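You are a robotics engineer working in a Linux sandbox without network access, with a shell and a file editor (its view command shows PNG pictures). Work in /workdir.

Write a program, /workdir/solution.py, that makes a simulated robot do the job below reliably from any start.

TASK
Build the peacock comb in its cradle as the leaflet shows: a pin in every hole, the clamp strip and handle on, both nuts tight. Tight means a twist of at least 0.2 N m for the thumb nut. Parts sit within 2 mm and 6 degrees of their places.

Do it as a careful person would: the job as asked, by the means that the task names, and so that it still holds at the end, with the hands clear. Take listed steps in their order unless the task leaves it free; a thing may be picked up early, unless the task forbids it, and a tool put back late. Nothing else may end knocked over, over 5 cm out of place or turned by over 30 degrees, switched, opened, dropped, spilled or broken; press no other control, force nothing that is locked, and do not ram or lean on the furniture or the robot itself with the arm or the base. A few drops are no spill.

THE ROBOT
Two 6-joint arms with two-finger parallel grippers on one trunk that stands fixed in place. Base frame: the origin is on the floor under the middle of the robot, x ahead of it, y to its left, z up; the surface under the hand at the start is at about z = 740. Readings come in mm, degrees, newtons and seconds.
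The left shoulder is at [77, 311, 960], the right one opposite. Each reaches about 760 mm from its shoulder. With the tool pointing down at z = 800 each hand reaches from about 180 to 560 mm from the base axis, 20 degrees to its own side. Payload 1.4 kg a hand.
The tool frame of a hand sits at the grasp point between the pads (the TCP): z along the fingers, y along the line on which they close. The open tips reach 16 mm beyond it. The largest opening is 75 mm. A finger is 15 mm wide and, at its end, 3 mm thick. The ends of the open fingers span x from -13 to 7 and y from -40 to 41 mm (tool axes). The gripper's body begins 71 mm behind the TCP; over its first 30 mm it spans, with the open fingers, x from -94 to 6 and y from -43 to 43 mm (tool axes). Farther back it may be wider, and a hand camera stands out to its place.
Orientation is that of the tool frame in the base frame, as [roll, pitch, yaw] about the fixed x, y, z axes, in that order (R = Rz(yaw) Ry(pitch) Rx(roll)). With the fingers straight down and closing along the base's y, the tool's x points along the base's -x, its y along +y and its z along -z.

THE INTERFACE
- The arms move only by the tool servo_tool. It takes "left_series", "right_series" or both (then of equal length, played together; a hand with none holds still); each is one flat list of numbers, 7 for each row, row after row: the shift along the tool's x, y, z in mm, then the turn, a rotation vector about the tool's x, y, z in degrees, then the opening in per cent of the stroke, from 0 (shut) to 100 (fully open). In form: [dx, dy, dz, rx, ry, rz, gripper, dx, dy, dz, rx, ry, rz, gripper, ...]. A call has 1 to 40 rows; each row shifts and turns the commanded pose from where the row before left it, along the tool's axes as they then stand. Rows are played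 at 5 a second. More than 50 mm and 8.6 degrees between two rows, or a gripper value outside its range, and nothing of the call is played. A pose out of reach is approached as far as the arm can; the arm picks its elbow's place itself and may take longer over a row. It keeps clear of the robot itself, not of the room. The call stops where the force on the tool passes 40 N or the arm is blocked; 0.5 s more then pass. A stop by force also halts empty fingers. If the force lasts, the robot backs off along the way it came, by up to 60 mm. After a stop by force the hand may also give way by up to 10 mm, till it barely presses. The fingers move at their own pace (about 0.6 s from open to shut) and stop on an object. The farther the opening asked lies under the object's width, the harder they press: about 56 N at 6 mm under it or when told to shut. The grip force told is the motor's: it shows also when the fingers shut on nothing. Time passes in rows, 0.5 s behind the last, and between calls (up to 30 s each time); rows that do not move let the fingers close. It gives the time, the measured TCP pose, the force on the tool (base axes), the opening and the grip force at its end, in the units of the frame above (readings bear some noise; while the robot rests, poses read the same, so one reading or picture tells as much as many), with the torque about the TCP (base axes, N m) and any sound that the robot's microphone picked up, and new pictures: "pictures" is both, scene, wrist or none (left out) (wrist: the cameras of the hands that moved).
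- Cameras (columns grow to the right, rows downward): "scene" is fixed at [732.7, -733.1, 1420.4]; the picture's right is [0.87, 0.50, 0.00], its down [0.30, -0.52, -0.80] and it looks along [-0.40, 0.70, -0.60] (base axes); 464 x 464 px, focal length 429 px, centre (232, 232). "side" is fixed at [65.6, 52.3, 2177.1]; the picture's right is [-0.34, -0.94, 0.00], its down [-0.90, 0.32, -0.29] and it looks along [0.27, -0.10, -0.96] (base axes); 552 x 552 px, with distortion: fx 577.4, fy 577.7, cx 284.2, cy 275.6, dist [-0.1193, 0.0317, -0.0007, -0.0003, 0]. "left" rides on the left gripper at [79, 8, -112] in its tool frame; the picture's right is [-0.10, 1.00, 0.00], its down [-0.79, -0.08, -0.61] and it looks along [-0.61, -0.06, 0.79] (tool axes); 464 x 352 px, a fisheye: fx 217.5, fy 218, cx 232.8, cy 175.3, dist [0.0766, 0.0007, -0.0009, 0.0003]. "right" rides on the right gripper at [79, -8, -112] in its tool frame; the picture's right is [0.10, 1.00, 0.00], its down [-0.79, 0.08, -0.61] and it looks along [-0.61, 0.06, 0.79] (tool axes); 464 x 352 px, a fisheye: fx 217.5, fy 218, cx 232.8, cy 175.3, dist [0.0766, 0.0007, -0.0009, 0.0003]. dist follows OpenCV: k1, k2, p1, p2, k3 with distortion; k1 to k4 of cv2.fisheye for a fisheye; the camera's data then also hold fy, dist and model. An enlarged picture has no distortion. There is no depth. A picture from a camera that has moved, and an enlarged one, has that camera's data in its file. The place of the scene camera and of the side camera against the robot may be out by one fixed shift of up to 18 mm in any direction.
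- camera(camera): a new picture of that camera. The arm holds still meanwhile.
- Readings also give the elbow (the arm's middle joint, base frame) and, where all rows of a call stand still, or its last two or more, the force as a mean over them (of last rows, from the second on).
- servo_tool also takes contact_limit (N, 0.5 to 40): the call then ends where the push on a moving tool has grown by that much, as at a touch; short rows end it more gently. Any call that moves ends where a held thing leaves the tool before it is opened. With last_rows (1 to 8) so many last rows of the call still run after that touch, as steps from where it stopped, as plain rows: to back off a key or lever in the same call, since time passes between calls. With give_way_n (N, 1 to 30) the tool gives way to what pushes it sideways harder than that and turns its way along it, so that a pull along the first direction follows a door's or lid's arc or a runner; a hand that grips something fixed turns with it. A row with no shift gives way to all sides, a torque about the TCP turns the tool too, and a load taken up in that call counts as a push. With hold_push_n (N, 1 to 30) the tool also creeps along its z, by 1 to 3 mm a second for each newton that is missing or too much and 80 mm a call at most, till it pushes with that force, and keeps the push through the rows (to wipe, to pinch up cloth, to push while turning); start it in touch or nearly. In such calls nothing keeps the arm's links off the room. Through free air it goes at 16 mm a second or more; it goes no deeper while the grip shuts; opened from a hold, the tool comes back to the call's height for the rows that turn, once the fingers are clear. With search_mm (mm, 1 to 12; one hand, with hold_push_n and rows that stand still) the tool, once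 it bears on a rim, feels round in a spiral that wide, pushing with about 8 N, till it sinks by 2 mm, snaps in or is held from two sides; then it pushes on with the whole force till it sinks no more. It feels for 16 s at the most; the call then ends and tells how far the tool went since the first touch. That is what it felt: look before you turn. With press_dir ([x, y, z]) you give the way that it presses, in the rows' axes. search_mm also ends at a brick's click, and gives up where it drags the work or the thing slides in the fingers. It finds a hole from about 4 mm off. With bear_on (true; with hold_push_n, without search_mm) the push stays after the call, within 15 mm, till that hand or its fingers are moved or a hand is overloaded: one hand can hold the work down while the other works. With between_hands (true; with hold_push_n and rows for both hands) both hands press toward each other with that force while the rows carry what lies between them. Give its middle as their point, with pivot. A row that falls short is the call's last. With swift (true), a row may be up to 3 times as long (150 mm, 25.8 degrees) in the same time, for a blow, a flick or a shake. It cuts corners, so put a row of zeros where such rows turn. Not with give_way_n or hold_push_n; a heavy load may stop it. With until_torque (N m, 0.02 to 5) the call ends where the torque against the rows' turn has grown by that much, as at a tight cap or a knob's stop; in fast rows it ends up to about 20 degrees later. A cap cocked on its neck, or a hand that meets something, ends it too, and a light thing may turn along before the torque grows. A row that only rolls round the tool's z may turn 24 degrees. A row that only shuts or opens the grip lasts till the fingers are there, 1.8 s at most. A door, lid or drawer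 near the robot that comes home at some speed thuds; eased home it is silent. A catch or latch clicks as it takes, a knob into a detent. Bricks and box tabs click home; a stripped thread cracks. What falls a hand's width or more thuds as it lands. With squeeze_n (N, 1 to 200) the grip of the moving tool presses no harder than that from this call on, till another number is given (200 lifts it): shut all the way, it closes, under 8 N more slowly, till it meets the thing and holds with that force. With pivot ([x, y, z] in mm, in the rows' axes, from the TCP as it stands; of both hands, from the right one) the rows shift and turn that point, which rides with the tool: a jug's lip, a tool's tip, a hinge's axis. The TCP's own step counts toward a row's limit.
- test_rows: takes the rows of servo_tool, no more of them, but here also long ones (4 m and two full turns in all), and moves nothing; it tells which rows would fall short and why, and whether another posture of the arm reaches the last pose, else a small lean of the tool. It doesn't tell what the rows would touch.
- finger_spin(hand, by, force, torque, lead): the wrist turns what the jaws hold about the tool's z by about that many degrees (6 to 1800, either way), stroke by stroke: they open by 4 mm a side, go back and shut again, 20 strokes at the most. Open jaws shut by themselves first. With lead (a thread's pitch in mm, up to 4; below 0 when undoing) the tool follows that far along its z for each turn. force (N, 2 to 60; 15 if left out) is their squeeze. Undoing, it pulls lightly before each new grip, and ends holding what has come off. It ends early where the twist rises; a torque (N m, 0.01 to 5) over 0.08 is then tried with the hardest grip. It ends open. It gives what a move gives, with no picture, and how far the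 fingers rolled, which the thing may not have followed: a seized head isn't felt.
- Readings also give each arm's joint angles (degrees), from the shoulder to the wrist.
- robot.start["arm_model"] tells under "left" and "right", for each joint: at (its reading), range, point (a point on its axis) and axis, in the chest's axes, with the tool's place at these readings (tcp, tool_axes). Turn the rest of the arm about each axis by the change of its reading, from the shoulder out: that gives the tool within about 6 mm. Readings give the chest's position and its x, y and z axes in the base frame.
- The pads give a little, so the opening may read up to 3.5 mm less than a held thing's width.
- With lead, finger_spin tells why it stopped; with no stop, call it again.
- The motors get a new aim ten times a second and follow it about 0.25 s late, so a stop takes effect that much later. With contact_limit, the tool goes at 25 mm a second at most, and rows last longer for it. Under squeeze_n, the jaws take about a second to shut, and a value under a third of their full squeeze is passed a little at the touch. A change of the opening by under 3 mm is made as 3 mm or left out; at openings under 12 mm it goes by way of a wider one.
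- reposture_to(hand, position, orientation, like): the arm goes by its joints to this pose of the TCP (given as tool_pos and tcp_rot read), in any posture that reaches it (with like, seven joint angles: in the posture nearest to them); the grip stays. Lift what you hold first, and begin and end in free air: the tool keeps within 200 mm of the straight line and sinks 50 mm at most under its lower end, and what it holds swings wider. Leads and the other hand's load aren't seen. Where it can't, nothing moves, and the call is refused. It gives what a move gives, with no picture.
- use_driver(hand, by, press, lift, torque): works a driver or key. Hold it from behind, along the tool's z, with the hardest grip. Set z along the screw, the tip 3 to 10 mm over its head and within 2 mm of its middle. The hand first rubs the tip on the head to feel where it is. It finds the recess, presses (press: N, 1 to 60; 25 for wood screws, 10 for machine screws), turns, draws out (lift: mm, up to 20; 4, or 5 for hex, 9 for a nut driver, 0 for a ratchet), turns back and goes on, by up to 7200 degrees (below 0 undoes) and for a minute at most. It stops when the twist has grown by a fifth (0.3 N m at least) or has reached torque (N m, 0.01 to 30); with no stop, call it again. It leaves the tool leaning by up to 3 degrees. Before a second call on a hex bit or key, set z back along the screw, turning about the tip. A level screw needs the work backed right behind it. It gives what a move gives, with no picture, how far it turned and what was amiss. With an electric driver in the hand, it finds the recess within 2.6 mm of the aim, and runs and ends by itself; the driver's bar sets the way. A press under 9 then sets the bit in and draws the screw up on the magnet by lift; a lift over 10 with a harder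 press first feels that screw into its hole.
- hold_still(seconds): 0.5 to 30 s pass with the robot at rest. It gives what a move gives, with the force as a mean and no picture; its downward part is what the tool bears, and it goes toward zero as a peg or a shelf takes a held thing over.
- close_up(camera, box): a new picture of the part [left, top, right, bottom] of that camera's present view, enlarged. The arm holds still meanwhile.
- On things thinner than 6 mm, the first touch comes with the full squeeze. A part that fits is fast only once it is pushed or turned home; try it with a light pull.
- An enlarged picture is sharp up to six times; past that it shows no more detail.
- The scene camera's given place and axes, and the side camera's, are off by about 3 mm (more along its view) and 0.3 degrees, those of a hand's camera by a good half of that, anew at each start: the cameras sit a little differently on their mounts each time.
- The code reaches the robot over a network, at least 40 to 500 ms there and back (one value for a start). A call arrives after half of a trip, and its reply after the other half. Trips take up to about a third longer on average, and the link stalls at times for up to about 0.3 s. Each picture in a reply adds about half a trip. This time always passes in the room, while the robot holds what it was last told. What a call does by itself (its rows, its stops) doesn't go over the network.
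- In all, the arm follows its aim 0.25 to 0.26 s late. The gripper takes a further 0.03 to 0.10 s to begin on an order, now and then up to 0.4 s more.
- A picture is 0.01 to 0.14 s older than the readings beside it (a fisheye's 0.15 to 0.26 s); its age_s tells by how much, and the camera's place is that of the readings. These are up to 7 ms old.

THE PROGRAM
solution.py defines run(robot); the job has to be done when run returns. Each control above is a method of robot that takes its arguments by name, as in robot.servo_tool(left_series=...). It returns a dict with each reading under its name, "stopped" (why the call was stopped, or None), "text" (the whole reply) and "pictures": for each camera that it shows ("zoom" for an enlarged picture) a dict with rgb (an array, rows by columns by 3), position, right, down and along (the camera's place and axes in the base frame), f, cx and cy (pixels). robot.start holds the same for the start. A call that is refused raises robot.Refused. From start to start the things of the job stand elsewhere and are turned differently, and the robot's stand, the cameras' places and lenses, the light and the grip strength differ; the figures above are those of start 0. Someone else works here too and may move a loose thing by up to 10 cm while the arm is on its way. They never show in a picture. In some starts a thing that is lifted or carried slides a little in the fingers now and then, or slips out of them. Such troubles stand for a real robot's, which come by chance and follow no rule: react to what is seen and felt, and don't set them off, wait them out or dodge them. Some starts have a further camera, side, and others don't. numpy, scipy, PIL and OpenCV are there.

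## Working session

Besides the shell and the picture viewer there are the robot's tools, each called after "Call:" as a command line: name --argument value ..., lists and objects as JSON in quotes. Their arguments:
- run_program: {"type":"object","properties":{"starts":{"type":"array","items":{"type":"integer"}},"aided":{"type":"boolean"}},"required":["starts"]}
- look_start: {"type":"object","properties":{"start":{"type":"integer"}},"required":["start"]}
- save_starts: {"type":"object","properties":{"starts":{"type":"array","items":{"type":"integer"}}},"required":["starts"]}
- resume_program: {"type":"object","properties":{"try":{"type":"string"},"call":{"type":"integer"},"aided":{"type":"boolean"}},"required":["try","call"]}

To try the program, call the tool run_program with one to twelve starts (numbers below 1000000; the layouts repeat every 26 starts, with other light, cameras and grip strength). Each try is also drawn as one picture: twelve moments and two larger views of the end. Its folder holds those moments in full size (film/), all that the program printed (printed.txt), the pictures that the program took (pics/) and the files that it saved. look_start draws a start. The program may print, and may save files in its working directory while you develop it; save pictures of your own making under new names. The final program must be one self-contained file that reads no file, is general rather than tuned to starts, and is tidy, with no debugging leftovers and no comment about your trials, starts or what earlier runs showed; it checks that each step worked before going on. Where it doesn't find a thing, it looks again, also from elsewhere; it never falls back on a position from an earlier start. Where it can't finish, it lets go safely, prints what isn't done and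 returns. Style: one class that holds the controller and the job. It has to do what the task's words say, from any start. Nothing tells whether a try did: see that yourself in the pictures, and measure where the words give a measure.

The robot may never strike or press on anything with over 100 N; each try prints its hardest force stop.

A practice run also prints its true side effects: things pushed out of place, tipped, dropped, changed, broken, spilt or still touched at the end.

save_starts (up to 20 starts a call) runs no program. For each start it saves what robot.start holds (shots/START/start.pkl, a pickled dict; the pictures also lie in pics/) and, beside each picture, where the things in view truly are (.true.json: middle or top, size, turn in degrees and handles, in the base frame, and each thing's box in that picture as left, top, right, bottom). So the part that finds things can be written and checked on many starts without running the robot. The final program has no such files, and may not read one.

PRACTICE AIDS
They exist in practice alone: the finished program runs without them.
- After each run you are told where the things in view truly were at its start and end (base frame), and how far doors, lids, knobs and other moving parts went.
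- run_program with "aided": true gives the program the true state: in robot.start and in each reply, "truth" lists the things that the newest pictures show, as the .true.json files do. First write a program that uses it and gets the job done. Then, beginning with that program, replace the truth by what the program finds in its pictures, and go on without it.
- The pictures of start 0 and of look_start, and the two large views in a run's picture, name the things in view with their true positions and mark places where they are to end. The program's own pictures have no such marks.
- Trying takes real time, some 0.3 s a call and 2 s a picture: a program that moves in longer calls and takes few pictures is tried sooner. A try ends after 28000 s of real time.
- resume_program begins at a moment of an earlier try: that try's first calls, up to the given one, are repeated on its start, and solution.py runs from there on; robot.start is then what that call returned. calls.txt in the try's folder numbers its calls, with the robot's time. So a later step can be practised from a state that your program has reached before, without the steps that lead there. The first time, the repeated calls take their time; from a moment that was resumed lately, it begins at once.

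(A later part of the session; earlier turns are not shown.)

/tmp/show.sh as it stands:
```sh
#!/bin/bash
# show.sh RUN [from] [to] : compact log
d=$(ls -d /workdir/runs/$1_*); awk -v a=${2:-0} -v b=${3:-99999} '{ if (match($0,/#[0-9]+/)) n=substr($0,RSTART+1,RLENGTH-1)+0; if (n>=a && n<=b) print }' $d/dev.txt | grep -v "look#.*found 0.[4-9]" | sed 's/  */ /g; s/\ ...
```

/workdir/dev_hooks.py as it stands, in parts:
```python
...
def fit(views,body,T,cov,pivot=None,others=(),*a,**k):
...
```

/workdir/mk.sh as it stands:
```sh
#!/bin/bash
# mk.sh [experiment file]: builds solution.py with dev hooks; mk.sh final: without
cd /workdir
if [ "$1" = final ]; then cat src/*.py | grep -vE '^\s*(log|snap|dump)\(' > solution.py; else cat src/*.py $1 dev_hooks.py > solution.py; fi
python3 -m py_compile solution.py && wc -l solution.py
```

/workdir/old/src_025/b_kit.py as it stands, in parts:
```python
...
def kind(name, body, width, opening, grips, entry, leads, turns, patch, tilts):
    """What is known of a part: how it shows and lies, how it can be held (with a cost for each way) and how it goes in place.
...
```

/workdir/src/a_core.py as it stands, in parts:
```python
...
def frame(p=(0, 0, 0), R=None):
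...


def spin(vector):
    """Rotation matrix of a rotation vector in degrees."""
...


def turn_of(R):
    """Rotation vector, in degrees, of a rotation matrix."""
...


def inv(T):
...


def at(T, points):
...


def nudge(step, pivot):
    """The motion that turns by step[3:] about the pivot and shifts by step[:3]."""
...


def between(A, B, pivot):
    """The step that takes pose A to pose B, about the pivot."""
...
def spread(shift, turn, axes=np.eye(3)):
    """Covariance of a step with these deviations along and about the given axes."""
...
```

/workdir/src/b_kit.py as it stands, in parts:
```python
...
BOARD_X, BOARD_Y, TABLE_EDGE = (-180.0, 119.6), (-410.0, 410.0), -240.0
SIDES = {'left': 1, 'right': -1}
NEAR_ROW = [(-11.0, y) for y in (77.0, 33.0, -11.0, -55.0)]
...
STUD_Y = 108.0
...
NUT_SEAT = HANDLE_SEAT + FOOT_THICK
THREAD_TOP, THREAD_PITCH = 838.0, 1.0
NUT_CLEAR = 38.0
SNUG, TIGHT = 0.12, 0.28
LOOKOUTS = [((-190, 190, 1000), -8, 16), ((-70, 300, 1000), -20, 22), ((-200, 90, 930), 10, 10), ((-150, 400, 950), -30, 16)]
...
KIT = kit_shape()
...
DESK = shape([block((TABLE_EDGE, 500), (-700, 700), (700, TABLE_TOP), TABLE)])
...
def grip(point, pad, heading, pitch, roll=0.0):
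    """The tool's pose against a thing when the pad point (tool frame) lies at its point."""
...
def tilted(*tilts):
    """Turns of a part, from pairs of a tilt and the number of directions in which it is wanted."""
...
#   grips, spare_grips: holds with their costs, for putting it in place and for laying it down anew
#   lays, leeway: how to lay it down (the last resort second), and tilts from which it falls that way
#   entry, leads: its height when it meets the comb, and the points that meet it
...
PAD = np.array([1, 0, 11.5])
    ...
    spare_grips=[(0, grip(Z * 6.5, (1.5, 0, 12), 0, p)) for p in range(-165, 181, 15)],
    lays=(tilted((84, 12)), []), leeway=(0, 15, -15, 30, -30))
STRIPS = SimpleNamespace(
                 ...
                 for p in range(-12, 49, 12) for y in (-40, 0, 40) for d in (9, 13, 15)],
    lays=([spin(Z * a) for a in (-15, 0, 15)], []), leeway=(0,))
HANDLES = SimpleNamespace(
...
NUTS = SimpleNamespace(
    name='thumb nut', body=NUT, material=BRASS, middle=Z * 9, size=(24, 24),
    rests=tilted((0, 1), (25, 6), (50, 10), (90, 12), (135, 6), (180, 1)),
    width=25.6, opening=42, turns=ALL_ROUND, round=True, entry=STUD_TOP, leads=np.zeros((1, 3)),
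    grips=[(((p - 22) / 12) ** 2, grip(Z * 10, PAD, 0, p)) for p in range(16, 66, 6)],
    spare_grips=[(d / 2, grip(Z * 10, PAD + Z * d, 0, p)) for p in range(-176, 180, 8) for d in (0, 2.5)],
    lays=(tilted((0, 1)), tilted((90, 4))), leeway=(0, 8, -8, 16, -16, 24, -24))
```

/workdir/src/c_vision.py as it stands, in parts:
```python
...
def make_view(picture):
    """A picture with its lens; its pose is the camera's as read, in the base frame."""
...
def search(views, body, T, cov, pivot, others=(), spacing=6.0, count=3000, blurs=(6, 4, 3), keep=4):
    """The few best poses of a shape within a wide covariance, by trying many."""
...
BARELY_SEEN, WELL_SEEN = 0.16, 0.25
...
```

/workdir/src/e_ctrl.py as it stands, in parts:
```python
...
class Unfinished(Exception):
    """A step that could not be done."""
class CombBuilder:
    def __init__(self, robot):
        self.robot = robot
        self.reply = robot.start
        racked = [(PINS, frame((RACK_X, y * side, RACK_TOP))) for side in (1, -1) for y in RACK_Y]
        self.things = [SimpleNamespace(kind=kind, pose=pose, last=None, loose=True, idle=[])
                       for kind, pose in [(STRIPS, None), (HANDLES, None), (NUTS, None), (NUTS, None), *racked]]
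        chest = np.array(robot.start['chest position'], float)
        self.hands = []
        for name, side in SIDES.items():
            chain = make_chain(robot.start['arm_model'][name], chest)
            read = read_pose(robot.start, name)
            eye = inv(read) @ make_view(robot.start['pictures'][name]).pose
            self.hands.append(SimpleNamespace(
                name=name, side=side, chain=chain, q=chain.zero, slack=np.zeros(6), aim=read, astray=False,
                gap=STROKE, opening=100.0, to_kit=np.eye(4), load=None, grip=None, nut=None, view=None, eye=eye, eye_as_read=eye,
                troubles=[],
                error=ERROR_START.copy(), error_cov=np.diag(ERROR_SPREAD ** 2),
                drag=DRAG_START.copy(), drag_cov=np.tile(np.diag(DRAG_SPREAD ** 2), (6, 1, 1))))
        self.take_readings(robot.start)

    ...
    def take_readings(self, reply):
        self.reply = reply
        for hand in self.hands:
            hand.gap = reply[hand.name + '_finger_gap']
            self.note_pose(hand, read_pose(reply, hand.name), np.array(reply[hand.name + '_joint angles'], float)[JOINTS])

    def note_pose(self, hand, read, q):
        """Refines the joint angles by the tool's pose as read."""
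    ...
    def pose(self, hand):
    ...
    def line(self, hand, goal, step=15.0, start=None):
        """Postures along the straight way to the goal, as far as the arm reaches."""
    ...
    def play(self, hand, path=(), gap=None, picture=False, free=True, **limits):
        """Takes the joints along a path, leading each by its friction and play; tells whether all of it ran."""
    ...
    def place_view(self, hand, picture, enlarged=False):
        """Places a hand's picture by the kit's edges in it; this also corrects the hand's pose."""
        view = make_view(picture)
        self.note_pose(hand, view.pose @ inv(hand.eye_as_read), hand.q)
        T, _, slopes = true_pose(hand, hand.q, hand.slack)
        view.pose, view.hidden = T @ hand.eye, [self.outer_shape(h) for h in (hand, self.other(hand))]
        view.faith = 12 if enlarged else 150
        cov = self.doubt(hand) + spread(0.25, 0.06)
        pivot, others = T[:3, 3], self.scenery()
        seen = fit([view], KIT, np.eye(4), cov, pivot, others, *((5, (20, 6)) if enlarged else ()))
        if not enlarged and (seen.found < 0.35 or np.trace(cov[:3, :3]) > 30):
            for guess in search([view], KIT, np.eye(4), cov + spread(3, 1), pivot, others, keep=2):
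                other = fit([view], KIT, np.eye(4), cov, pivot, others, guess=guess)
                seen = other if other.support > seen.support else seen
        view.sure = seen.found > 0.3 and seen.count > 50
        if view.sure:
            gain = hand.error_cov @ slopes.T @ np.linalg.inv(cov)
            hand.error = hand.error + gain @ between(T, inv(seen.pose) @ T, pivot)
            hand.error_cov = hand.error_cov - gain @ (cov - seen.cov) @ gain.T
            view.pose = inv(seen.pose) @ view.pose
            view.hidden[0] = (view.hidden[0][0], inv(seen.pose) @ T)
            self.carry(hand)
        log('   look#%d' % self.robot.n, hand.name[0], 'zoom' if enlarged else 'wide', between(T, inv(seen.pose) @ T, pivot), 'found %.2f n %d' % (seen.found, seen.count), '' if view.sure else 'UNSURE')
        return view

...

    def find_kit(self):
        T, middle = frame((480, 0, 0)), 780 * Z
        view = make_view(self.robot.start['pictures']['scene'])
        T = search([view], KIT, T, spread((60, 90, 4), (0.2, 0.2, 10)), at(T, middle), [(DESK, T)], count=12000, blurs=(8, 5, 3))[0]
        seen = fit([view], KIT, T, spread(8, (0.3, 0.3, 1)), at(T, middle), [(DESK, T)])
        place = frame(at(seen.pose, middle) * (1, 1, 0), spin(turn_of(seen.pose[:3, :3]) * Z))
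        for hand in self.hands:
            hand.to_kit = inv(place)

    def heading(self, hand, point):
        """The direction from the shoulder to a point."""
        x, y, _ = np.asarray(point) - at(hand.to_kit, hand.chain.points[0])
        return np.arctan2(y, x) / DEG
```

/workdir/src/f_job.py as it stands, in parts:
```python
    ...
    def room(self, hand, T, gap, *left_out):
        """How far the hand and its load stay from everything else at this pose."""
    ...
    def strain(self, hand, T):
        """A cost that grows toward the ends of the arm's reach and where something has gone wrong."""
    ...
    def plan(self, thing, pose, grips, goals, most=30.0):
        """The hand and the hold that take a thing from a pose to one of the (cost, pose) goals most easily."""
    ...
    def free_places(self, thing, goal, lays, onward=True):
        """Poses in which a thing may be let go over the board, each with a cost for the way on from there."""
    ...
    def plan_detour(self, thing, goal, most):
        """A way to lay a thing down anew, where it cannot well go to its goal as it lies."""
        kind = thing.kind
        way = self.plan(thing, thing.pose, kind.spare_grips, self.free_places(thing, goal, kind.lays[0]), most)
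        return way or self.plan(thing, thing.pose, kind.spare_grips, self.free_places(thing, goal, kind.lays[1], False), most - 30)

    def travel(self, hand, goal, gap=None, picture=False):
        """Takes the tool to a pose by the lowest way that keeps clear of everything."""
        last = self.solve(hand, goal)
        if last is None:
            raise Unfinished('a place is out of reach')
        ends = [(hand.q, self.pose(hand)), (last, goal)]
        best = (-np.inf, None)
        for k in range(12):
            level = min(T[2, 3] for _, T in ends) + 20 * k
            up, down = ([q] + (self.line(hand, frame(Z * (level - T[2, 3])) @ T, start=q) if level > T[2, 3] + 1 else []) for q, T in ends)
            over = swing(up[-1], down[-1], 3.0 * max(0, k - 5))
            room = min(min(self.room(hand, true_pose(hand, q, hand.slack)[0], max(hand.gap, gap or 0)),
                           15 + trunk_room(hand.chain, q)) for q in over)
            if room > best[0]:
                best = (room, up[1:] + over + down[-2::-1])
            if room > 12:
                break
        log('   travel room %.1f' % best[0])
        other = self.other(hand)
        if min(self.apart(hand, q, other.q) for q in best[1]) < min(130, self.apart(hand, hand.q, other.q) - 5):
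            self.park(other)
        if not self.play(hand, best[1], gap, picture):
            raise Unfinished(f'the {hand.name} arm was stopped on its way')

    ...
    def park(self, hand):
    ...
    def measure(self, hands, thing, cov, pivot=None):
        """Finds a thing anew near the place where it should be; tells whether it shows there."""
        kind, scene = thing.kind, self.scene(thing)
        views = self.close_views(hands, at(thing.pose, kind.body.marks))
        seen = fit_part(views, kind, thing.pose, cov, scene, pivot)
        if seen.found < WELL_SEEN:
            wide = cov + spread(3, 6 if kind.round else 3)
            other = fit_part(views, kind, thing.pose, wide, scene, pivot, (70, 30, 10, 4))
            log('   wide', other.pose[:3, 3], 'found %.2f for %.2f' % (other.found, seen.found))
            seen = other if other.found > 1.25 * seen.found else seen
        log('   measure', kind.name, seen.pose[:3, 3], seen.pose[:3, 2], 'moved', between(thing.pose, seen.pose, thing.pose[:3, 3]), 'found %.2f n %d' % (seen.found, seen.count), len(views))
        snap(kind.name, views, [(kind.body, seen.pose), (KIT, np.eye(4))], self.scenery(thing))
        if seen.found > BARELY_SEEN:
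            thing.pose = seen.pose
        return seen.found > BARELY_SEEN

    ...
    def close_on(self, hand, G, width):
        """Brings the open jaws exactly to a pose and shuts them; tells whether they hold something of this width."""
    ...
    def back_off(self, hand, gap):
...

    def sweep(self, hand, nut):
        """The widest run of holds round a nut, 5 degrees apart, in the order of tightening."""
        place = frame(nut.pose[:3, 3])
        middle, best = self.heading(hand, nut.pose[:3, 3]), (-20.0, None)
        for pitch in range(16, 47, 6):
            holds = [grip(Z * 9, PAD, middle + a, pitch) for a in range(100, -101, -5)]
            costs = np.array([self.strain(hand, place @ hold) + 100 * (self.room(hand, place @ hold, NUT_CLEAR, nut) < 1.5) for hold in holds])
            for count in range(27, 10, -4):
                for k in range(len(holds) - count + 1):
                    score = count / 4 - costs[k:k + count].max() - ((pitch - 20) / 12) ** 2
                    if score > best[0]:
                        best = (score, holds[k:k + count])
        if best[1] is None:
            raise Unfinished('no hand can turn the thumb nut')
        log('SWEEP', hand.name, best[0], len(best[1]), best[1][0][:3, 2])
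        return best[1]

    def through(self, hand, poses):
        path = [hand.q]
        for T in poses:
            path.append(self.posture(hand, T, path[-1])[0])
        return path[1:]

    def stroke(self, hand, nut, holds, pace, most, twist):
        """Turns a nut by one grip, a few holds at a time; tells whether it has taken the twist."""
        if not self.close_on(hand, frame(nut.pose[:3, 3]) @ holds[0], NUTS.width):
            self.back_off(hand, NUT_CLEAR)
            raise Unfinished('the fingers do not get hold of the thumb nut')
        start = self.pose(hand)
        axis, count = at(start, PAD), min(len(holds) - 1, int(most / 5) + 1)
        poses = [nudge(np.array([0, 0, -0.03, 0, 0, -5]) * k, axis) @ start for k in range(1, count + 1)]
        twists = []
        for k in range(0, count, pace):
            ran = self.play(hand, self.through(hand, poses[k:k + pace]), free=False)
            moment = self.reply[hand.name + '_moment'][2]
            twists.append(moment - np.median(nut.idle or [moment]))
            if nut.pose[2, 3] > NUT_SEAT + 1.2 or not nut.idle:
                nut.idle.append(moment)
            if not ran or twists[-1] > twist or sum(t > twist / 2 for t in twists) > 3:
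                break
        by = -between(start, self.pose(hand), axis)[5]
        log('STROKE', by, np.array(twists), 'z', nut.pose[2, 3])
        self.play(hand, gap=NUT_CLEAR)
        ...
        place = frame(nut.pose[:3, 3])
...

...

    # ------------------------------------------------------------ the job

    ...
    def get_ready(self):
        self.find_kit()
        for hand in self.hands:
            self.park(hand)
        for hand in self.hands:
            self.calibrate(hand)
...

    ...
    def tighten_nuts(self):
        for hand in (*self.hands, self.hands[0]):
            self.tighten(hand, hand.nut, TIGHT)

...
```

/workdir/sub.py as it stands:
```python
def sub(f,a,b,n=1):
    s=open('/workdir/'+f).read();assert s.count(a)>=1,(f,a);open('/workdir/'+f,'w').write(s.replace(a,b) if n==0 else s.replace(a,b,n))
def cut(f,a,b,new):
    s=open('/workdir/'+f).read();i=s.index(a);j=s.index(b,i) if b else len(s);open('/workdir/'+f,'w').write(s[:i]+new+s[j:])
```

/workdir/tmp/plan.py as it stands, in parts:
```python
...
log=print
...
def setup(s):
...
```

```bash
cd /workdir; python3 - <<'E'
exec(open('sub.py').read())
J='src/f_job.py';C='src/e_ctrl.py';K='src/b_kit.py'
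sub(K,"SNUG, TIGHT = 0.12, 0.28","NUT_STEP = 8\nSNUG, TIGHT = 0.12, 0.31")
sub(K,"lays=(tilted((0, 1)), tilted((90, 4))), leeway=(0, 8, -8, 16, -16, 24, -24))","lays=(tilted((0, 1)), tilted((45, 4)), tilted((90, 4))), leeway=(0, 8, -8, 16, -16, 24, -24))")
sub(K,"lays=(tilted((84, 12)), [])","lays=(tilted((84, 12)),)")
sub(K,"(-15, 0, 15)], [])","(-15, 0, 15)],)")
sub(K,"how to lay it down (the last resort second)","how to lay it down (the best way first)")
cut(J,"        way = self.plan(thing, thing.pose, kind.spare_grips, self.free_places(thing, goal, kind.lays[0]), most)","    def travel","""        for rank, lays in enumerate(kind.lays):
            way = self.plan(thing, thing.pose, kind.spare_grips, self.free_places(thing, goal, lays, not rank), most - 30 * bool(rank))
            if way:
                return way
        return None

""")
sub(J,"        if seen.found < WELL_SEEN:\n            wide","        if seen.found < WELL_SEEN and thing.loose:\n            wide")
cut(J,"    def sweep","    def through",'''    def sweep(self, hand, nut):
        """The widest run of holds round a nut, in the order of tightening."""
        place = frame(nut.pose[:3, 3])
        middle, best = self.heading(hand, nut.pose[:3, 3]), (-20.0, None)
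        for pitch in range(16, 47, 6):
            holds = [grip(Z * 9, PAD, middle - k * NUT_STEP, pitch) for k in range(-13, 14)]
            costs = np.array([self.strain(hand, place @ hold) + 100 * (self.room(hand, place @ hold, NUT_CLEAR, nut) < 1.5) for hold in holds])
            for count in range(18, 6, -1):
                for k in range(len(holds) - count + 1):
                    score = count * NUT_STEP / 20 - costs[k:k + count].max() - ((pitch - 20) / 12) ** 2
                    if score > best[0]:
                        best = (score, holds[k:k + count])
        if best[1] is None:
            raise Unfinished('no hand can turn the thumb nut')
        log('SWEEP', hand.name, best[0], len(best[1]), best[1][0][:3, 2])
        return best[1]

''')
cut(J,"    def stroke","    # ------------------------------------------------------------ the job",'''    def stroke(self, hand, nut, holds, most, twist):
        """Turns a nut by one grip, feeling the twist on the way; tells whether it has taken the given one."""
        if not self.close_on(hand, frame(nut.pose[:3, 3]) @ holds[0], NUTS.width):
            self.back_off(hand, NUT_CLEAR)
            raise Unfinished('the fingers do not get hold of the thumb nut')
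        start, running = self.pose(hand), nut.pose[2, 3] > NUT_SEAT + 1.2
        axis, count, pace = at(start, PAD), min(len(holds) - 1, int(most / NUT_STEP) + 1), 9 if running else 1
        step = -NUT_STEP * np.array([0, 0, 2 * THREAD_PITCH / 360, 0, 0, 1])
        poses = [nudge(step * (k + 1), axis) @ start for k in range(count)]
        felt = [0.0]
        for k in range(0, count, pace):
            ran = self.play(hand, self.through(hand, poses[k:k + pace]), free=False)
            moment = self.reply[hand.name + '_moment'][2]
            if running or not nut.idle:
                nut.idle.append(moment)
            felt.append((felt[-1] + 2 * (moment - np.median(nut.idle))) / 3)
            if not ran or felt[-1] > twist or sum(t > twist * 0.6 for t in felt) > 7:
                break
        by = -between(start, self.pose(hand), axis)[5]
        log('STROKE', hand.name[0], round(by), np.array(felt[1:]), 'z %.2f' % nut.pose[2, 3])
        self.play(hand, gap=NUT_CLEAR)
        nut.pose = frame(-Z * by / 360 * THREAD_PITCH) @ nut.pose
        place = frame(nut.pose[:3, 3])
        self.play(hand, self.through(hand, [place @ hold for hold in holds[max(0, round(by / NUT_STEP) - 1)::-1]]), picture=True)
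        return max(felt) > 0.85 * twist

    def screw(self, hand, nut, height, twist):
        """Turns a nut down to a height, or till it takes a twist above that of running free; tells whether it does."""
        holds = self.sweep(hand, nut)
        G = frame(nut.pose[:3, 3]) @ holds[0]
        self.travel(hand, frame(Z * 25) @ G, NUT_CLEAR, True)
        self.play(hand, self.line(hand, G, 5), picture=True)
        for _ in range(60):
            reckoned = nut.pose = frame((0, STUD_Y * hand.side, nut.pose[2, 3]))
            self.measure([hand], nut, spread((0.5, 0.5, 0.4), 0.5))
            nut.pose = frame(reckoned[:3, 3] + (nut.pose - reckoned)[:3, 3] * (1, 1, 0.35))
            left = (nut.pose[2, 3] - height) / THREAD_PITCH * 360
            if left < 20 or self.stroke(hand, nut, holds, left, twist):
                self.back_off(hand, NUT_CLEAR)
                return left >= 20
        self.back_off(hand, NUT_CLEAR)
        raise Unfinished('a thumb nut does not run down its stud')

    def tighten(self, hand, nut):
        if not self.screw(hand, nut, NUT_SEAT - 3, TIGHT):
            raise Unfinished('a thumb nut does not get tight')
        if nut.pose[2, 3] > NUT_SEAT + 2:
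            raise Unfinished('a thumb nut binds above its seat')

''')
sub(J,"self.tighten(hand, hand.nut, TIGHT)","self.tighten(hand, hand.nut)")
sub(J,"""        self.find_kit()
        for hand in self.hands:
            self.park(hand)
""","""        for hand in self.hands:
            self.park(hand)
        if not any(self.find_kit(name) for name in ('scene', 'side', 'scene') if name in self.robot.start['pictures']):
            raise Unfinished('the kit is nowhere to be seen')
""")
cut(C,"    def find_kit","    def heading",'''    def find_kit(self, camera):
        """Finds the kit roughly, by a fixed camera; tells whether it shows there."""
        T, middle = frame(IN_FRONT), 780 * Z
        view = make_view(self.robot.camera(camera=camera)['pictures'][camera])
        guesses = search([view], KIT, T, spread((60, 90, 4), (0.2, 0.2, 10)), at(T, middle), [(DESK, T)], count=12000, blurs=(8, 5, 3))
        seen = max((fit([view], KIT, T, spread(8, (0.3, 0.3, 1)), at(T, middle), [(DESK, T)]) for T in guesses), key=lambda seen: seen.support)
        log('kit', at(seen.pose, middle), turn_of(seen.pose[:3, :3]), seen.found)
        for hand in self.hands:
            hand.to_kit = inv(frame(at(seen.pose, middle) * (1, 1, 0), spin(turn_of(seen.pose[:3, :3]) * Z)))
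        return seen.found > 0.35

''')
sub(C,"to_kit=np.eye(4)","to_kit=inv(frame(IN_FRONT))")
sub(C,"view.sure = seen.found > 0.3 and seen.count > 50","view.sure = seen.found > 0.3 and seen.count > (30 if enlarged else 50)")
sub(K,"SIDES = {","IN_FRONT = (480.0, 0.0, 0.0)\nSIDES = {")
E
cat > tmp/fk.py <<'E'
exec(open('tmp/plan.py').read().split("if __name__")[0])
for s in map(int,sys.argv[1:]):
    b,y0=setup(s);st=b.robot.start
    b.robot.camera=lambda camera: st
    print(s,y0,end=' ');b.find_kit('scene')
    if 'side' in st['pictures']: print('    side',end=' ');b.find_kit('side')
E
(python3 tmp/fk.py 0 1 2 3 4 5 6 7 > tmp/p1.txt & python3 tmp/fk.py 8 9 10 11 12 13 14 15 > tmp/p2.txt; wait); cat tmp/p1.txt tmp/p2.txt | cut -c1-90;  python3 tmp/plan.py ts 5 2>&1 | cut -c1-200
```

```text
0 -20.0 kit [509.35 -20.57 771.12] [ 0.   -0.01  0.08] 0.7401506293539094
    side kit [518.5  -18.75 768.35] [-0.06 -0.23 -0.07] 0.6106549985024111
1 -20.0 kit [513.72 -14.31 767.05] [-0.03 -0.22  0.2 ] 0.609885249873102
    side kit [510.68 -20.27 767.99] [-0.13 -0.1  -0.03] 0.6074065279684331
2 30.0 kit [504.92  35.87 766.57] [0.   0.36 0.21] 0.6410944565924394
    side kit [511.76  33.96 766.27] [ 0.26 -0.13 -0.01] 0.7732660293609319
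3 30.0 kit [507.26  28.83 763.78] [-0.32 -0.07  0.16] 0.6981760021353176
    side kit [510.97  33.34 769.6 ] [-0.03 -0.    0.09] 0.6791156659301353
4 -20.0 kit [509.58 -19.43 767.04] [ 0.18 -0.08 -0.12] 0.629500914054846
    side kit [511.49 -23.57 769.43] [ 0.03 -0.13 -0.  ] 0.7411343924295121
5 -70.0 kit [517.86 -66.63 772.13] [ 0.08 -0.27  0.14] 0.6937019288634924
    side kit [511.59 -71.17 770.86] [-0.06 -0.03 -0.04] 0.6948009895826149
6 30.0 kit [512.48  24.79 772.36] [-0.25 -0.04 -0.04] 0.6851463893295859
    side kit [511.31  28.11 770.51] [-0.02  0.08  0.04] 0.7213170371808124
7 30.0 kit [509.57  35.27 765.14] [ 0.07  0.15 -0.19] 0.6645491680785912
    side kit [512.32  31.3  771.76] [0.13 0.17 0.03] 0.6681593153739763
8 30.0 kit [505.67  32.16 768.64] [ 0.2  -0.02 -0.21] 0.6390006700835059
    side kit [508.48  31.5  767.67] [0.15 0.1  0.12] 0.5867062737838932
9 80.0 kit [522.78  80.28 774.79] [-0.04 -0.37 -0.26] 0.5608280905793446
    side kit [510.45  78.93 769.85] [ 0.03 -0.15  0.08] 0.6671193341775573
10 80.0 kit [519.2   76.66 769.47] [-0.2  -0.17  0.4 ] 0.6928265846453908
    side kit [512.03  82.7  767.08] [ 0.01  0.03 -0.16] 0.7021631143436106
11 30.0 kit [511.31  29.67 759.83] [-0.33 -0.19  0.01] 0.7405026183289384
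    side kit [507.12  33.64 763.43] [-0.02  0.23 -0.18] 0.6520687153651556
12 -70.0 kit [507.97 -67.38 767.56] [0.2  0.06 0.13] 0.739137114080683
    side kit [513.65 -71.06 765.33] [-0.14  0.1  -0.03] 0.5988730783063625
13 30.0 kit [507.98  23.49 770.67] [-0.01  0.06 -0.03] 0.65335649215919
    side kit [512.42  26.79 771.02] [-0.06 -0.02  0.01] 0.5230652513200797
14 -70.0 kit [511.57 -66.62 772.69] [0.01 0.11 0.08] 0.7495584684097543
    side kit [507.01 -73.28 766.86] [-0.13 -0.04  0.08] 0.6217141901994074
15 30.0 kit [515.9   28.12 769.16] [ 0.1  -0.24 -0.2 ] 0.7497784500156066
    side kit [512.5   27.94 765.56] [-0.04  0.04 -0.04] 0.662788996141512
START 5 -70.0
   thumb nut [-188.  133.] tilt 90 NONE 0.1s
     detour right 1.5 pick [ 0.17  0.   -0.98] put [-0.   -0.45 -0.89] x [-1.   0.  -0.2] [-0.  -0.9  0.5] at [-105.  -83.  761.] [-0.  -0.8  0.6] 15.3s
   thumb nut [-105.  -83.] tilt 53 right 3.1 pick [ 0.14  0.34 -0.93] put [ 0.48  0.28 -0.83] x [-0.2  0.9  0.3] [-0.7 -0.4 -0.6] at [  0. 108. 838.] [0. 0. 1.] 0.8s
SWEEP left 3.6830720458706683 13 [ 0.45  0.14 -0.88]
   1.0s
   thumb nut [-42. 188.] tilt 0 right 1.5 pick [ 0.4   0.4  -0.83] put [ 0.54  0.14 -0.83] x [-0.6 -0.6 -0.6] [-0.8 -0.2 -0.6] at [   0. -108.  838.] [0. 0. 1.] 1.8s
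SWEEP right 6.244361022097647 18 [ 0.02  0.37 -0.93]
   0.9s
```

```bash
cd /workdir; ./mk.sh
```

```text
1556 solution.py
```

Call:
run_program --starts '[1,4,5,8,9,12]' --aided true

```text
start 1: the program ran to its end; ended at 1680 s after 865 calls; force stops 0; side effects: none; picture: runs/027_start1/film.png
truly, at the start (base frame, mm): comb pin middle [531.0, 180.0, 788.0], turned -90.0 degrees; comb pin middle [531.0, 222.0, 788.0], turned -90.0 degrees; comb pin middle [531.0, 264.0, 788.0], turned -90.0 degrees; comb pin middle [531.0, 306.0, 788.0], turned -90.0 degrees; comb pin middle [531.0, -220.0, 788.0], turned -90.0 degrees; comb pin middle [531.0, -262.0, 788.0], turned -90.0 degrees; comb pin middle [531.0, -304.0, 788.0], turned -90.0 degrees; comb pin middle [531.0, -346.0, 788.0], turned -90.0 degrees; clamp strip middle [406.0, 180.0, 765.0], turned -90.0 degrees; comb handle middle [450.0, -450.0, 760.0], turned -8.0 degrees; thumb nut middle [336.0, 202.0, 760.0], turned 86.0 degrees; thumb nut middle [495.0, -203.0, 760.0], turned -40.0 degrees
truly, at the end (base frame, mm): comb pin middle [501.0, 57.0, 790.0], turned -105.0 degrees; comb pin middle [500.0, 13.0, 790.0], turned -105.0 degrees; comb pin middle [522.0, -9.0, 790.0], turned -120.0 degrees; comb pin middle [522.0, 35.0, 790.0], turned -120.0 degrees; comb pin middle [500.0, -31.0, 790.0], turned -75.0 degrees; comb pin middle [500.0, -74.0, 790.0], turned -61.0 degrees; comb pin middle [522.0, -97.0, 790.0], turned -75.0 degrees; comb pin middle [522.0, -53.0, 790.0], turned -60.0 degrees; clamp strip middle [511.0, -20.0, 825.0], turned -90.0 degrees; comb handle middle [511.0, -19.0, 851.0], turned 90.0 degrees; thumb nut middle [512.0, 88.0, 839.0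], turned -43.0 degrees; thumb nut middle [510.0, -128.0, 839.0], turned -61.0 degrees
The comb is built and both nuts are tight.

start 4: the program ran to its end; ended at 1569 s after 807 calls; force stops 0; side effects: none; picture: runs/027_start4/film.png
truly, at the start (base frame, mm): comb pin middle [531.0, 180.0, 788.0], turned -90.0 degrees; comb pin middle [531.0, 222.0, 788.0], turned -90.0 degrees; comb pin middle [531.0, 264.0, 788.0], turned -90.0 degrees; comb pin middle [531.0, 306.0, 788.0], turned -90.0 degrees; comb pin middle [531.0, -220.0, 788.0], turned -90.0 degrees; comb pin middle [531.0, -262.0, 788.0], turned -90.0 degrees; comb pin middle [531.0, -304.0, 788.0], turned -90.0 degrees; comb pin middle [531.0, -346.0, 788.0], turned -90.0 degrees; clamp strip middle [406.0, 180.0, 765.0], turned -90.0 degrees; comb handle middle [406.0, -220.0, 775.0], turned -90.0 degrees; thumb nut middle [466.0, -125.0, 760.0], turned 28.0 degrees; thumb nut middle [321.0, -119.0, 752.0], turned 163.0 degrees
truly, at the end (base frame, mm): comb pin middle [500.0, 56.0, 790.0], turned -104.0 degrees; comb pin middle [500.0, 12.0, 790.0], turned -105.0 degrees; comb pin middle [522.0, -9.0, 790.0], turned -120.0 degrees; comb pin middle [522.0, 34.0, 790.0], turned -120.0 degrees; comb pin middle [500.0, -31.0, 790.0], turned -75.0 degrees; comb pin middle [500.0, -75.0, 790.0], turned -61.0 degrees; comb pin middle [522.0, -97.0, 790.0], turned -75.0 degrees; comb pin middle [522.0, -54.0, 790.0], turned -61.0 degrees; clamp strip middle [511.0, -20.0, 825.0], turned -91.0 degrees; comb handle middle [511.0, -20.0, 851.0], turned -91.0 degrees; thumb nut middle [510.0, -129.0, 839.0], turned 8.0 degrees; thumb nut middle [512.0, 87.0, 839.0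], turned -21.0 degrees
The comb is built and both nuts are tight.

start 5: the program ran to its end; ended at 1825 s after 828 calls; force stops 0; side effects: none; picture: runs/027_start5/film.png
truly, at the start (base frame, mm): comb pin middle [531.0, 130.0, 788.0], turned -90.0 degrees; comb pin middle [531.0, 172.0, 788.0], turned -90.0 degrees; comb pin middle [531.0, 214.0, 788.0], turned -90.0 degrees; comb pin middle [531.0, 256.0, 788.0], turned -90.0 degrees; comb pin middle [531.0, -270.0, 788.0], turned -90.0 degrees; comb pin middle [531.0, -312.0, 788.0], turned -90.0 degrees; comb pin middle [531.0, -354.0, 788.0], turned -90.0 degrees; comb pin middle [531.0, -396.0, 788.0], turned -90.0 degrees; clamp strip middle [406.0, 130.0, 765.0], turned -90.0 degrees; comb handle middle [336.0, -291.0, 770.0], turned -109.0 degrees; thumb nut middle [315.0, 63.0, 753.0], turned 90.0 degrees; thumb nut middle [469.0, 118.0, 760.0], turned -108.0 degrees; comb bar middle [511.0, -70.0, 821.0], turned -90.0 degrees; kit board middle [481.0, -70.0, 773.0], turned -90.0 degrees
truly, at the end (base frame, mm): comb pin middle [501.0, 7.0, 790.0], turned -105.0 degrees; comb pin middle [501.0, -37.0, 790.0], turned -105.0 degrees; comb pin middle [522.0, -60.0, 790.0], turned -120.0 degrees; comb pin middle [522.0, -16.0, 790.0], turned -120.0 degrees; comb pin middle [500.0, -81.0, 790.0], turned -61.0 degrees; comb pin middle [500.0, -125.0, 790.0], turned -75.0 degrees; comb pin middle [522.0, -147.0, 790.0], turned -61.0 degrees; comb pin middle [522.0, -104.0, 790.0], turned -61.0 degrees; clamp strip middle [512.0, -71.0, 825.0], turned -90.0 degrees; comb handle middle [512.0, -71.0, 851.0], turned -90.0 degrees; thumb nut middle [512.0, 38.0, 839.0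], turned 146.0 degrees; thumb nut middle [510.0, -178.0, 839.0], turned 143.0 degrees
The comb is built and both nuts are tight.

start 8: the program ran to its end; ended at 1637 s after 820 calls; force stops 0; side effects: none; picture: runs/027_start8/film.png
truly, at the start (base frame, mm): comb pin middle [531.0, 230.0, 788.0], turned -90.0 degrees; comb pin middle [531.0, 272.0, 788.0], turned -90.0 degrees; comb pin middle [531.0, 314.0, 788.0], turned -90.0 degrees; comb pin middle [531.0, 356.0, 788.0], turned -90.0 degrees; comb pin middle [531.0, -170.0, 788.0], turned -90.0 degrees; comb pin middle [531.0, -212.0, 788.0], turned -90.0 degrees; comb pin middle [531.0, -254.0, 788.0], turned -90.0 degrees; comb pin middle [531.0, -296.0, 788.0], turned -90.0 degrees; clamp strip middle [406.0, 230.0, 765.0], turned -90.0 degrees; comb handle middle [387.0, -286.0, 775.0], turned -127.0 degrees; thumb nut middle [466.0, -29.0, 760.0], turned 74.0 degrees; thumb nut middle [320.0, 8.0, 751.0], turned 31.0 degrees
truly, at the end (base frame, mm): comb pin middle [500.0, 107.0, 790.0], turned -105.0 degrees; comb pin middle [500.0, 63.0, 790.0], turned -121.0 degrees; comb pin middle [522.0, 41.0, 790.0], turned -120.0 degrees; comb pin middle [522.0, 85.0, 790.0], turned -135.0 degrees; comb pin middle [500.0, 19.0, 790.0], turned -75.0 degrees; comb pin middle [500.0, -25.0, 790.0], turned -75.0 degrees; comb pin middle [522.0, -47.0, 790.0], turned -75.0 degrees; comb pin middle [522.0, -3.0, 790.0], turned -60.0 degrees; clamp strip middle [511.0, 31.0, 825.0], turned -90.0 degrees; comb handle middle [511.0, 31.0, 851.0], turned -90.0 degrees; thumb nut middle [510.0, -78.0, 839.0], turned 2.0 degrees; thumb nut middle [512.0, 138.0, 839.0], turned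 -61.0 degrees
The comb is built and both nuts are tight.

start 9: the program ran to its end; ended at 1465 s after 780 calls; force stops 0; side effects: none; picture: runs/027_start9/film.png
truly, at the start (base frame, mm): comb pin middle [531.0, 280.0, 788.0], turned -90.0 degrees; comb pin middle [531.0, 322.0, 788.0], turned -90.0 degrees; comb pin middle [531.0, 364.0, 788.0], turned -90.0 degrees; comb pin middle [531.0, 406.0, 788.0], turned -90.0 degrees; comb pin middle [531.0, -120.0, 788.0], turned -90.0 degrees; comb pin middle [531.0, -162.0, 788.0], turned -90.0 degrees; comb pin middle [531.0, -204.0, 788.0], turned -90.0 degrees; comb pin middle [531.0, -246.0, 788.0], turned -90.0 degrees; clamp strip middle [406.0, 280.0, 765.0], turned -90.0 degrees; comb handle middle [445.0, -235.0, 775.0], turned -87.0 degrees; thumb nut middle [336.0, 314.0, 760.0], turned -117.0 degrees; thumb nut middle [317.0, 79.0, 747.0], turned -85.0 degrees; comb bar middle [511.0, 80.0, 821.0], turned -90.0 degrees; kit board middle [481.0, 80.0, 773.0], turned -90.0 degrees
truly, at the end (base frame, mm): comb pin middle [501.0, 157.0, 790.0], turned -105.0 degrees; comb pin middle [501.0, 113.0, 790.0], turned -120.0 degrees; comb pin middle [522.0, 91.0, 790.0], turned -120.0 degrees; comb pin middle [522.0, 135.0, 790.0], turned -120.0 degrees; comb pin middle [500.0, 69.0, 790.0], turned -60.0 degrees; comb pin middle [500.0, 25.0, 790.0], turned -75.0 degrees; comb pin middle [522.0, 3.0, 790.0], turned -90.0 degrees; comb pin middle [522.0, 47.0, 790.0], turned -60.0 degrees; clamp strip middle [511.0, 79.0, 825.0], turned -90.0 degrees; comb handle middle [511.0, 80.0, 851.0], turned -90.0 degrees; thumb nut middle [510.0, -28.0, 839.0], turned 126.0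 degrees; thumb nut middle [512.0, 188.0, 840.0], turned -67.0 degrees
The comb is built and both nuts are tight.

start 12: the program ran to its end; ended at 1829 s after 821 calls; force stops 0; side effects: none; picture: runs/027_start12/film.png
truly, at the start (base frame, mm): comb pin middle [531.0, 130.0, 788.0], turned -90.0 degrees; comb pin middle [531.0, 172.0, 788.0], turned -90.0 degrees; comb pin middle [531.0, 214.0, 788.0], turned -90.0 degrees; comb pin middle [531.0, 256.0, 788.0], turned -90.0 degrees; comb pin middle [531.0, -270.0, 788.0], turned -90.0 degrees; comb pin middle [531.0, -312.0, 788.0], turned -90.0 degrees; comb pin middle [531.0, -354.0, 788.0], turned -90.0 degrees; comb pin middle [531.0, -396.0, 788.0], turned -90.0 degrees; clamp strip middle [406.0, 130.0, 765.0], turned -90.0 degrees; comb handle middle [357.0, -167.0, 775.0], turned -77.0 degrees; thumb nut middle [449.0, -214.0, 760.0], turned 48.0 degrees; thumb nut middle [318.0, 78.0, 749.0], turned 31.0 degrees; comb bar middle [511.0, -70.0, 821.0], turned -90.0 degrees; kit board middle [481.0, -70.0, 773.0], turned -90.0 degrees
truly, at the end (base frame, mm): comb pin middle [500.0, 7.0, 790.0], turned -106.0 degrees; comb pin middle [501.0, -38.0, 790.0], turned -105.0 degrees; comb pin middle [522.0, -60.0, 790.0], turned -120.0 degrees; comb pin middle [523.0, -16.0, 790.0], turned -120.0 degrees; comb pin middle [500.0, -82.0, 790.0], turned -60.0 degrees; comb pin middle [500.0, -125.0, 790.0], turned -74.0 degrees; comb pin middle [522.0, -148.0, 790.0], turned -60.0 degrees; comb pin middle [522.0, -104.0, 790.0], turned -60.0 degrees; clamp strip middle [511.0, -70.0, 825.0], turned -91.0 degrees; comb handle middle [511.0, -71.0, 851.0], turned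 -91.0 degrees; thumb nut middle [510.0, -179.0, 839.0], turned -33.0 degrees; thumb nut middle [512.0, 37.0, 839.0], turned 104.0 degrees
The comb is built and both nuts are tight.
```

```bash
cd /workdir; for d in runs/027_*; do echo == $d; grep -E "MISHAP|DETOUR|!!|Traceback|Error" $d/dev.txt | cut -c1-170 | head -12; grep STATE $d/dev.txt | tail -1; done
```

```text
== runs/027_start1
PLAN handle DETOUR right 2.6634614034757513 [ 0.02  0.12 -0.99] [ 0.24 -0.   -0.97] [-138.81  -90.    769.54]
PLAN handle DETOUR right 5.786179116108087 [-0.17 -0.   -0.99] [ 0.96 -0.   -0.28] [-108.55  -90.    755.15]
  !! call 369 servo_tool None ["right hand out of reach, approached as far as the arm can: row 4 (row 4: the arm would meet the robot's body; short by 5.0 mm and 0.0 degr
  !! call 371 servo_tool None ['the right forearm leant on something, up to 5 N']
PLAN handle DETOUR right 5.6829351570799265 [-0.17 -0.   -0.99] [ 0.96 -0.   -0.28] [-108.55  -90.    755.15]
STATE 863 cpu 162 real 1632
== runs/027_start12
STATE 819 cpu 108 real 1703
== runs/027_start4
PLAN thumb nut DETOUR left 1.9987756688187397 [ 0.23 -0.2  -0.95] [ 0.    0.53 -0.85] [-105.    178.75  755.05]
MISHAP the thumb nut is not where it was
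STATE 805 cpu 122 real 1530
== runs/027_start5
PLAN thumb nut DETOUR right 1.4871958261289144 [ 0.2   0.   -0.98] [-0.   -0.45 -0.89] [-105.    -82.81  761.24]
  !! call 812 servo_tool None ["right hand out of reach, approached as far as the arm can: row 1 (row 1: the arm can't take that pose from this posture; short by 0.0 mm a
STATE 826 cpu 130 real 1918
== runs/027_start8
PLAN thumb nut DETOUR left 2.3612651478538726 [ 0.31  0.06 -0.95] [ 0.    0.53 -0.85] [-105.  180.  754.]
STATE 818 cpu 121 real 1504
== runs/027_start9
STATE 778 cpu 105 real 1624
```

```bash
cd /workdir; cat show.sh; ./show.sh 027_start1 360 376 | grep -v "look#" | cut -c1-230; for s in 1 4 5 8 9 12; do echo = $s; grep STROKE runs/027_start$s/dev.txt | tail -5 | cut -c1-170; done
```

```text
#!/bin/bash
# show.sh RUN [from] [to] : compact log
d=$(ls -d /workdir/runs/$1*); awk -v a=${2:-0} -v b=${3:-99999} '{ if (match($0,/#[0-9]+/)) n=substr($0,RSTART+1,RLENGTH-1)+0; if (n>=a && n<=b) print }' $d/dev.txt | grep -v "look#.*found 0.[4-9]" | sed 's/  */ /g; s/\[ /[/g; s/ \]/]/g; s/ rows / r/' | cut -c1-200
 measure handle [0.37 0.31 828.02] [-0.01 -0. 1.] moved [0.53 -0.54 -0.64 -0.16 -0.22 -0.08] found 0.39 n 778 2
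 snap 88 handle
 sits 0.755010374143002 -0.6267840035404788 0.34986992424047814
STATE 361 cpu 52 real 547
STATE 361 cpu 52 real 547
 sits 195.5046850409365 -95.00174809094517 16.38410151874485
PLAN thumb nut direct left 4.640029609865088 [-0.14 -0.24 -0.96] [0.41 -0.23 -0.88] [0. 108. 838.]
 travel room 20.0
#362 l t680 r33 at [-198.8 153.3 804.] err [-2.5 -1.4 0.5 0.6 0.3 -0.3] dq [3.6 13.2 18.3 2.1 -11.7 -105.2] F [0.8, 0.0, 2.0] [0.01, -0.02, 0.03] gap 42.1 0.1
 measure thumb nut [-191.08 147.57 743.21] [-0.26 -0.03 0.97] moved [0.39 0.07 0.22 1.61 1.33 0.47] found 0.40 n 179 1
 snap 89 thumb nut
#364 l t682 r2 at [-191.3 151.1 780.7] err [2.4 -0.1 0.7 -0.1 -0.5 -0.] dq [-0.1 5.5 -1.1 -3.1 0.2 0.7] F [-2.0, 2.1, 0.2] [0.02, 0.03, -0.02] gap 42.1 0.0
 measure thumb nut [-190.89 148.27 743.45] [-0.26 -0.03 0.97] moved [0.19 0.7 0.24 0.04 0.01 0.01] found 0.38 n 186 1
 snap 90 thumb nut
#366 l t686 r4 at [-195.6 151.5 763.9] err [-3.1 1.4 -1.5 0.3 0.3 -0.1] dq [0.2 2.8 0.3 -2.6 -0.2 0.3] F [-0.7, 1.1, 1.1] [0.02, 0.02, -0.01] gap 42.1 0.0
#367 l t687 r1 at [-194.3 150.9 764.2] err [-1.6 1. -0. 0.2 0.4 -0.] dq [0. 0. 0. -0.8 0.3 0.] F [-0.9, 2.4, -1.2] [-0.02, -0.01, -0.02] gap 41.8 0.0
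#368 l t689 r2 at [-194.1 150.2 764.2] err [-1.3 -0.3 -0.3 0.2 0. 0.1] dq [-0.6 0. 0. 0. -0.9 -1.7] F [-0.8, -0.4, 1.0] [0.02, -0.04, 0.03] gap 42.1 0.0
#369 l t691 r2 at [-193.8 150.5 764.2] err [-1.3 0.4 -0.1 0. 0.3 -0.4] dq [0. 0. 0. -0.5 0.2 1.] F [-0.5, 0.7, 0.8] [0.01, -0.02, -0.07] gap 42.1 0.1
#370 l t693 r1 at [-193.9 150. 764.2] err [-1.1 -0.5 -0.1 0. 0.1 0.2] dq [-0.1 0. 0. 0. 0. -0.9] F [-1.4, 0.0, 0.1] [-0.01, -0.04, 0.07] gap 42.1 0.0
#371 l t694 r1 at [-193.7 150.4 764.2] err [-0.8 -0.2 -0. -0.3 0.4 -0.3] dq [-0.2 0. 0. 0. 0. -0.5] F [-1.3, -0.4, 0.7] [0.05, 0.0, 0.06] gap 42.1 0.0
#372 l t696 r2 at [-194.2 150.4 764.2] err [-1.6 0.3 -0.1 -0. 0.4 -0.1] dq [0. 0. 0. -0.5 0. 1.7] F [-1.4, 0.5, 0.8] [0.03, -0.06, -0.06] gap 42.1 0.1
#373 l t698 r2 at [-193.7 150.4 764.2] err [-0.8 -0.1 -0. -0.1 0.3 -0.1] dq [0. 0. 0. 0. 0.5 -1.2] F [-0.7, 0.0, -0.6] [0.01, -0.03, 0.03] gap 42.1 0.1
#374 l t700 r2 at [-194.1 150.2 764.1] err [-1.5 0.2 -0.2 0. 0.3 -0.4] dq [0. 0. 0. -0.5 0. 1.5] F [-1.7, 0.0, 0.7] [0.0, -0.02, -0.06] gap 42.1 0.0
#375 l t702 r0 at [-192.3 149.3 764.2] err [1.8 -0.9 0.1 -0.2 -0.3 0.7] dq F [0.0, 0.1, -0.8] [0.01, 0.02, 0.01] gap 24.8 58.7
 grip [5.79 -0.33 19.77] [-0.48 0.01 -0.87]
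 MOVED thumb nut [320.0, 77.0, 774.0] 31.0 15
= 1
STROKE r 39 [0.04 0.09 0.1  0.12 0.18] z 832.21
STROKE l 126 [0.03 0.02 0.04 0.05 0.06 0.05 0.04 0.06 0.05 0.03 0.04 0.03 0.05 0.2  0.18 0.2 ] z 832.39
STROKE l 13 [0.17 0.36] z 832.05
STROKE r 13 [0.21 0.36] z 832.12
STROKE l 13 [0.15 0.34] z 832.03
= 4
STROKE r 127 [-0.03 -0.02 -0.03 -0.   -0.01  0.01  0.01  0.01  0.02  0.03  0.04  0.01  0.04  0.03  0.02  0.01] z 832.46
STROKE r 119 [0.03 0.04 0.05 0.04 0.05 0.07 0.06 0.08 0.08 0.08 0.1  0.11 0.1  0.09 0.1 ] z 832.06
STROKE l 21 [0.1  0.14 0.35] z 832.45
STROKE r 69 [0.08 0.13 0.12 0.17 0.17 0.18 0.21 0.26 0.43] z 831.74
STROKE l 21 [0.08 0.14 0.36] z 832.45
= 5
STROKE r 71 [0.01 0.04 0.04 0.04 0.05 0.08 0.09 0.11 0.16] z 831.68
STROKE l 95 [0.02 0.01 0.03 0.02 0.02 0.03 0.01 0.04 0.02 0.02 0.03 0.  ] z 832.47
STROKE l 13 [0.17 0.36] z 832.26
STROKE r 13 [0.09 0.34] z 831.55
STROKE l 13 [0.2  0.38] z 832.28
= 8
STROKE r 111 [ 0.   -0.01 -0.03 -0.02 -0.01 -0.04 -0.   -0.02 -0.02 -0.02 -0.01 -0.02 -0.02  0.  ] z 832.38
STROKE r 111 [-0.01  0.01  0.02  0.03  0.04  0.06  0.04  0.05  0.08  0.07  0.1   0.11  0.1   0.16] z 832.05
STROKE l 30 [0.14 0.22 0.29 0.37] z 832.40
STROKE r 38 [0.09 0.06 0.2  0.25 0.31] z 831.80
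STROKE l 37 [0.29 0.25 0.13 0.25 0.35] z 832.30
= 9
STROKE r 95 [0.01 0.02 0.02 0.01 0.02 0.03 0.05 0.02 0.03 0.05 0.04 0.06] z 832.13
STROKE r 47 [0.03 0.04 0.05 0.06 0.1  0.15] z 831.78
STROKE l 102 [0.02 0.04 0.05 0.06 0.1  0.18 0.16 0.21 0.23 0.26 0.21 0.27 0.33] z 832.50
STROKE r 14 [0.29 0.32] z 831.65
STROKE l 13 [0.1  0.32] z 832.25
= 12
STROKE r 135 [-0.01 -0.02 -0.01 -0.   -0.    0.02  0.01  0.02  0.05  0.04  0.01  0.01  0.02  0.02  0.01  0.02  0.01] z 832.03
STROKE r 55 [0.05 0.03 0.07 0.05 0.1  0.09 0.2 ] z 831.60
STROKE l 54 [0.13 0.18 0.23 0.23 0.24 0.3  0.37] z 832.39
STROKE r 21 [0.04 0.19 0.42] z 831.52
STROKE l 29 [0.23 0.23 0.18 0.47] z 832.15awk: warning: command line argument `/workdir/runs/027_start1' is a directory: skipped
```

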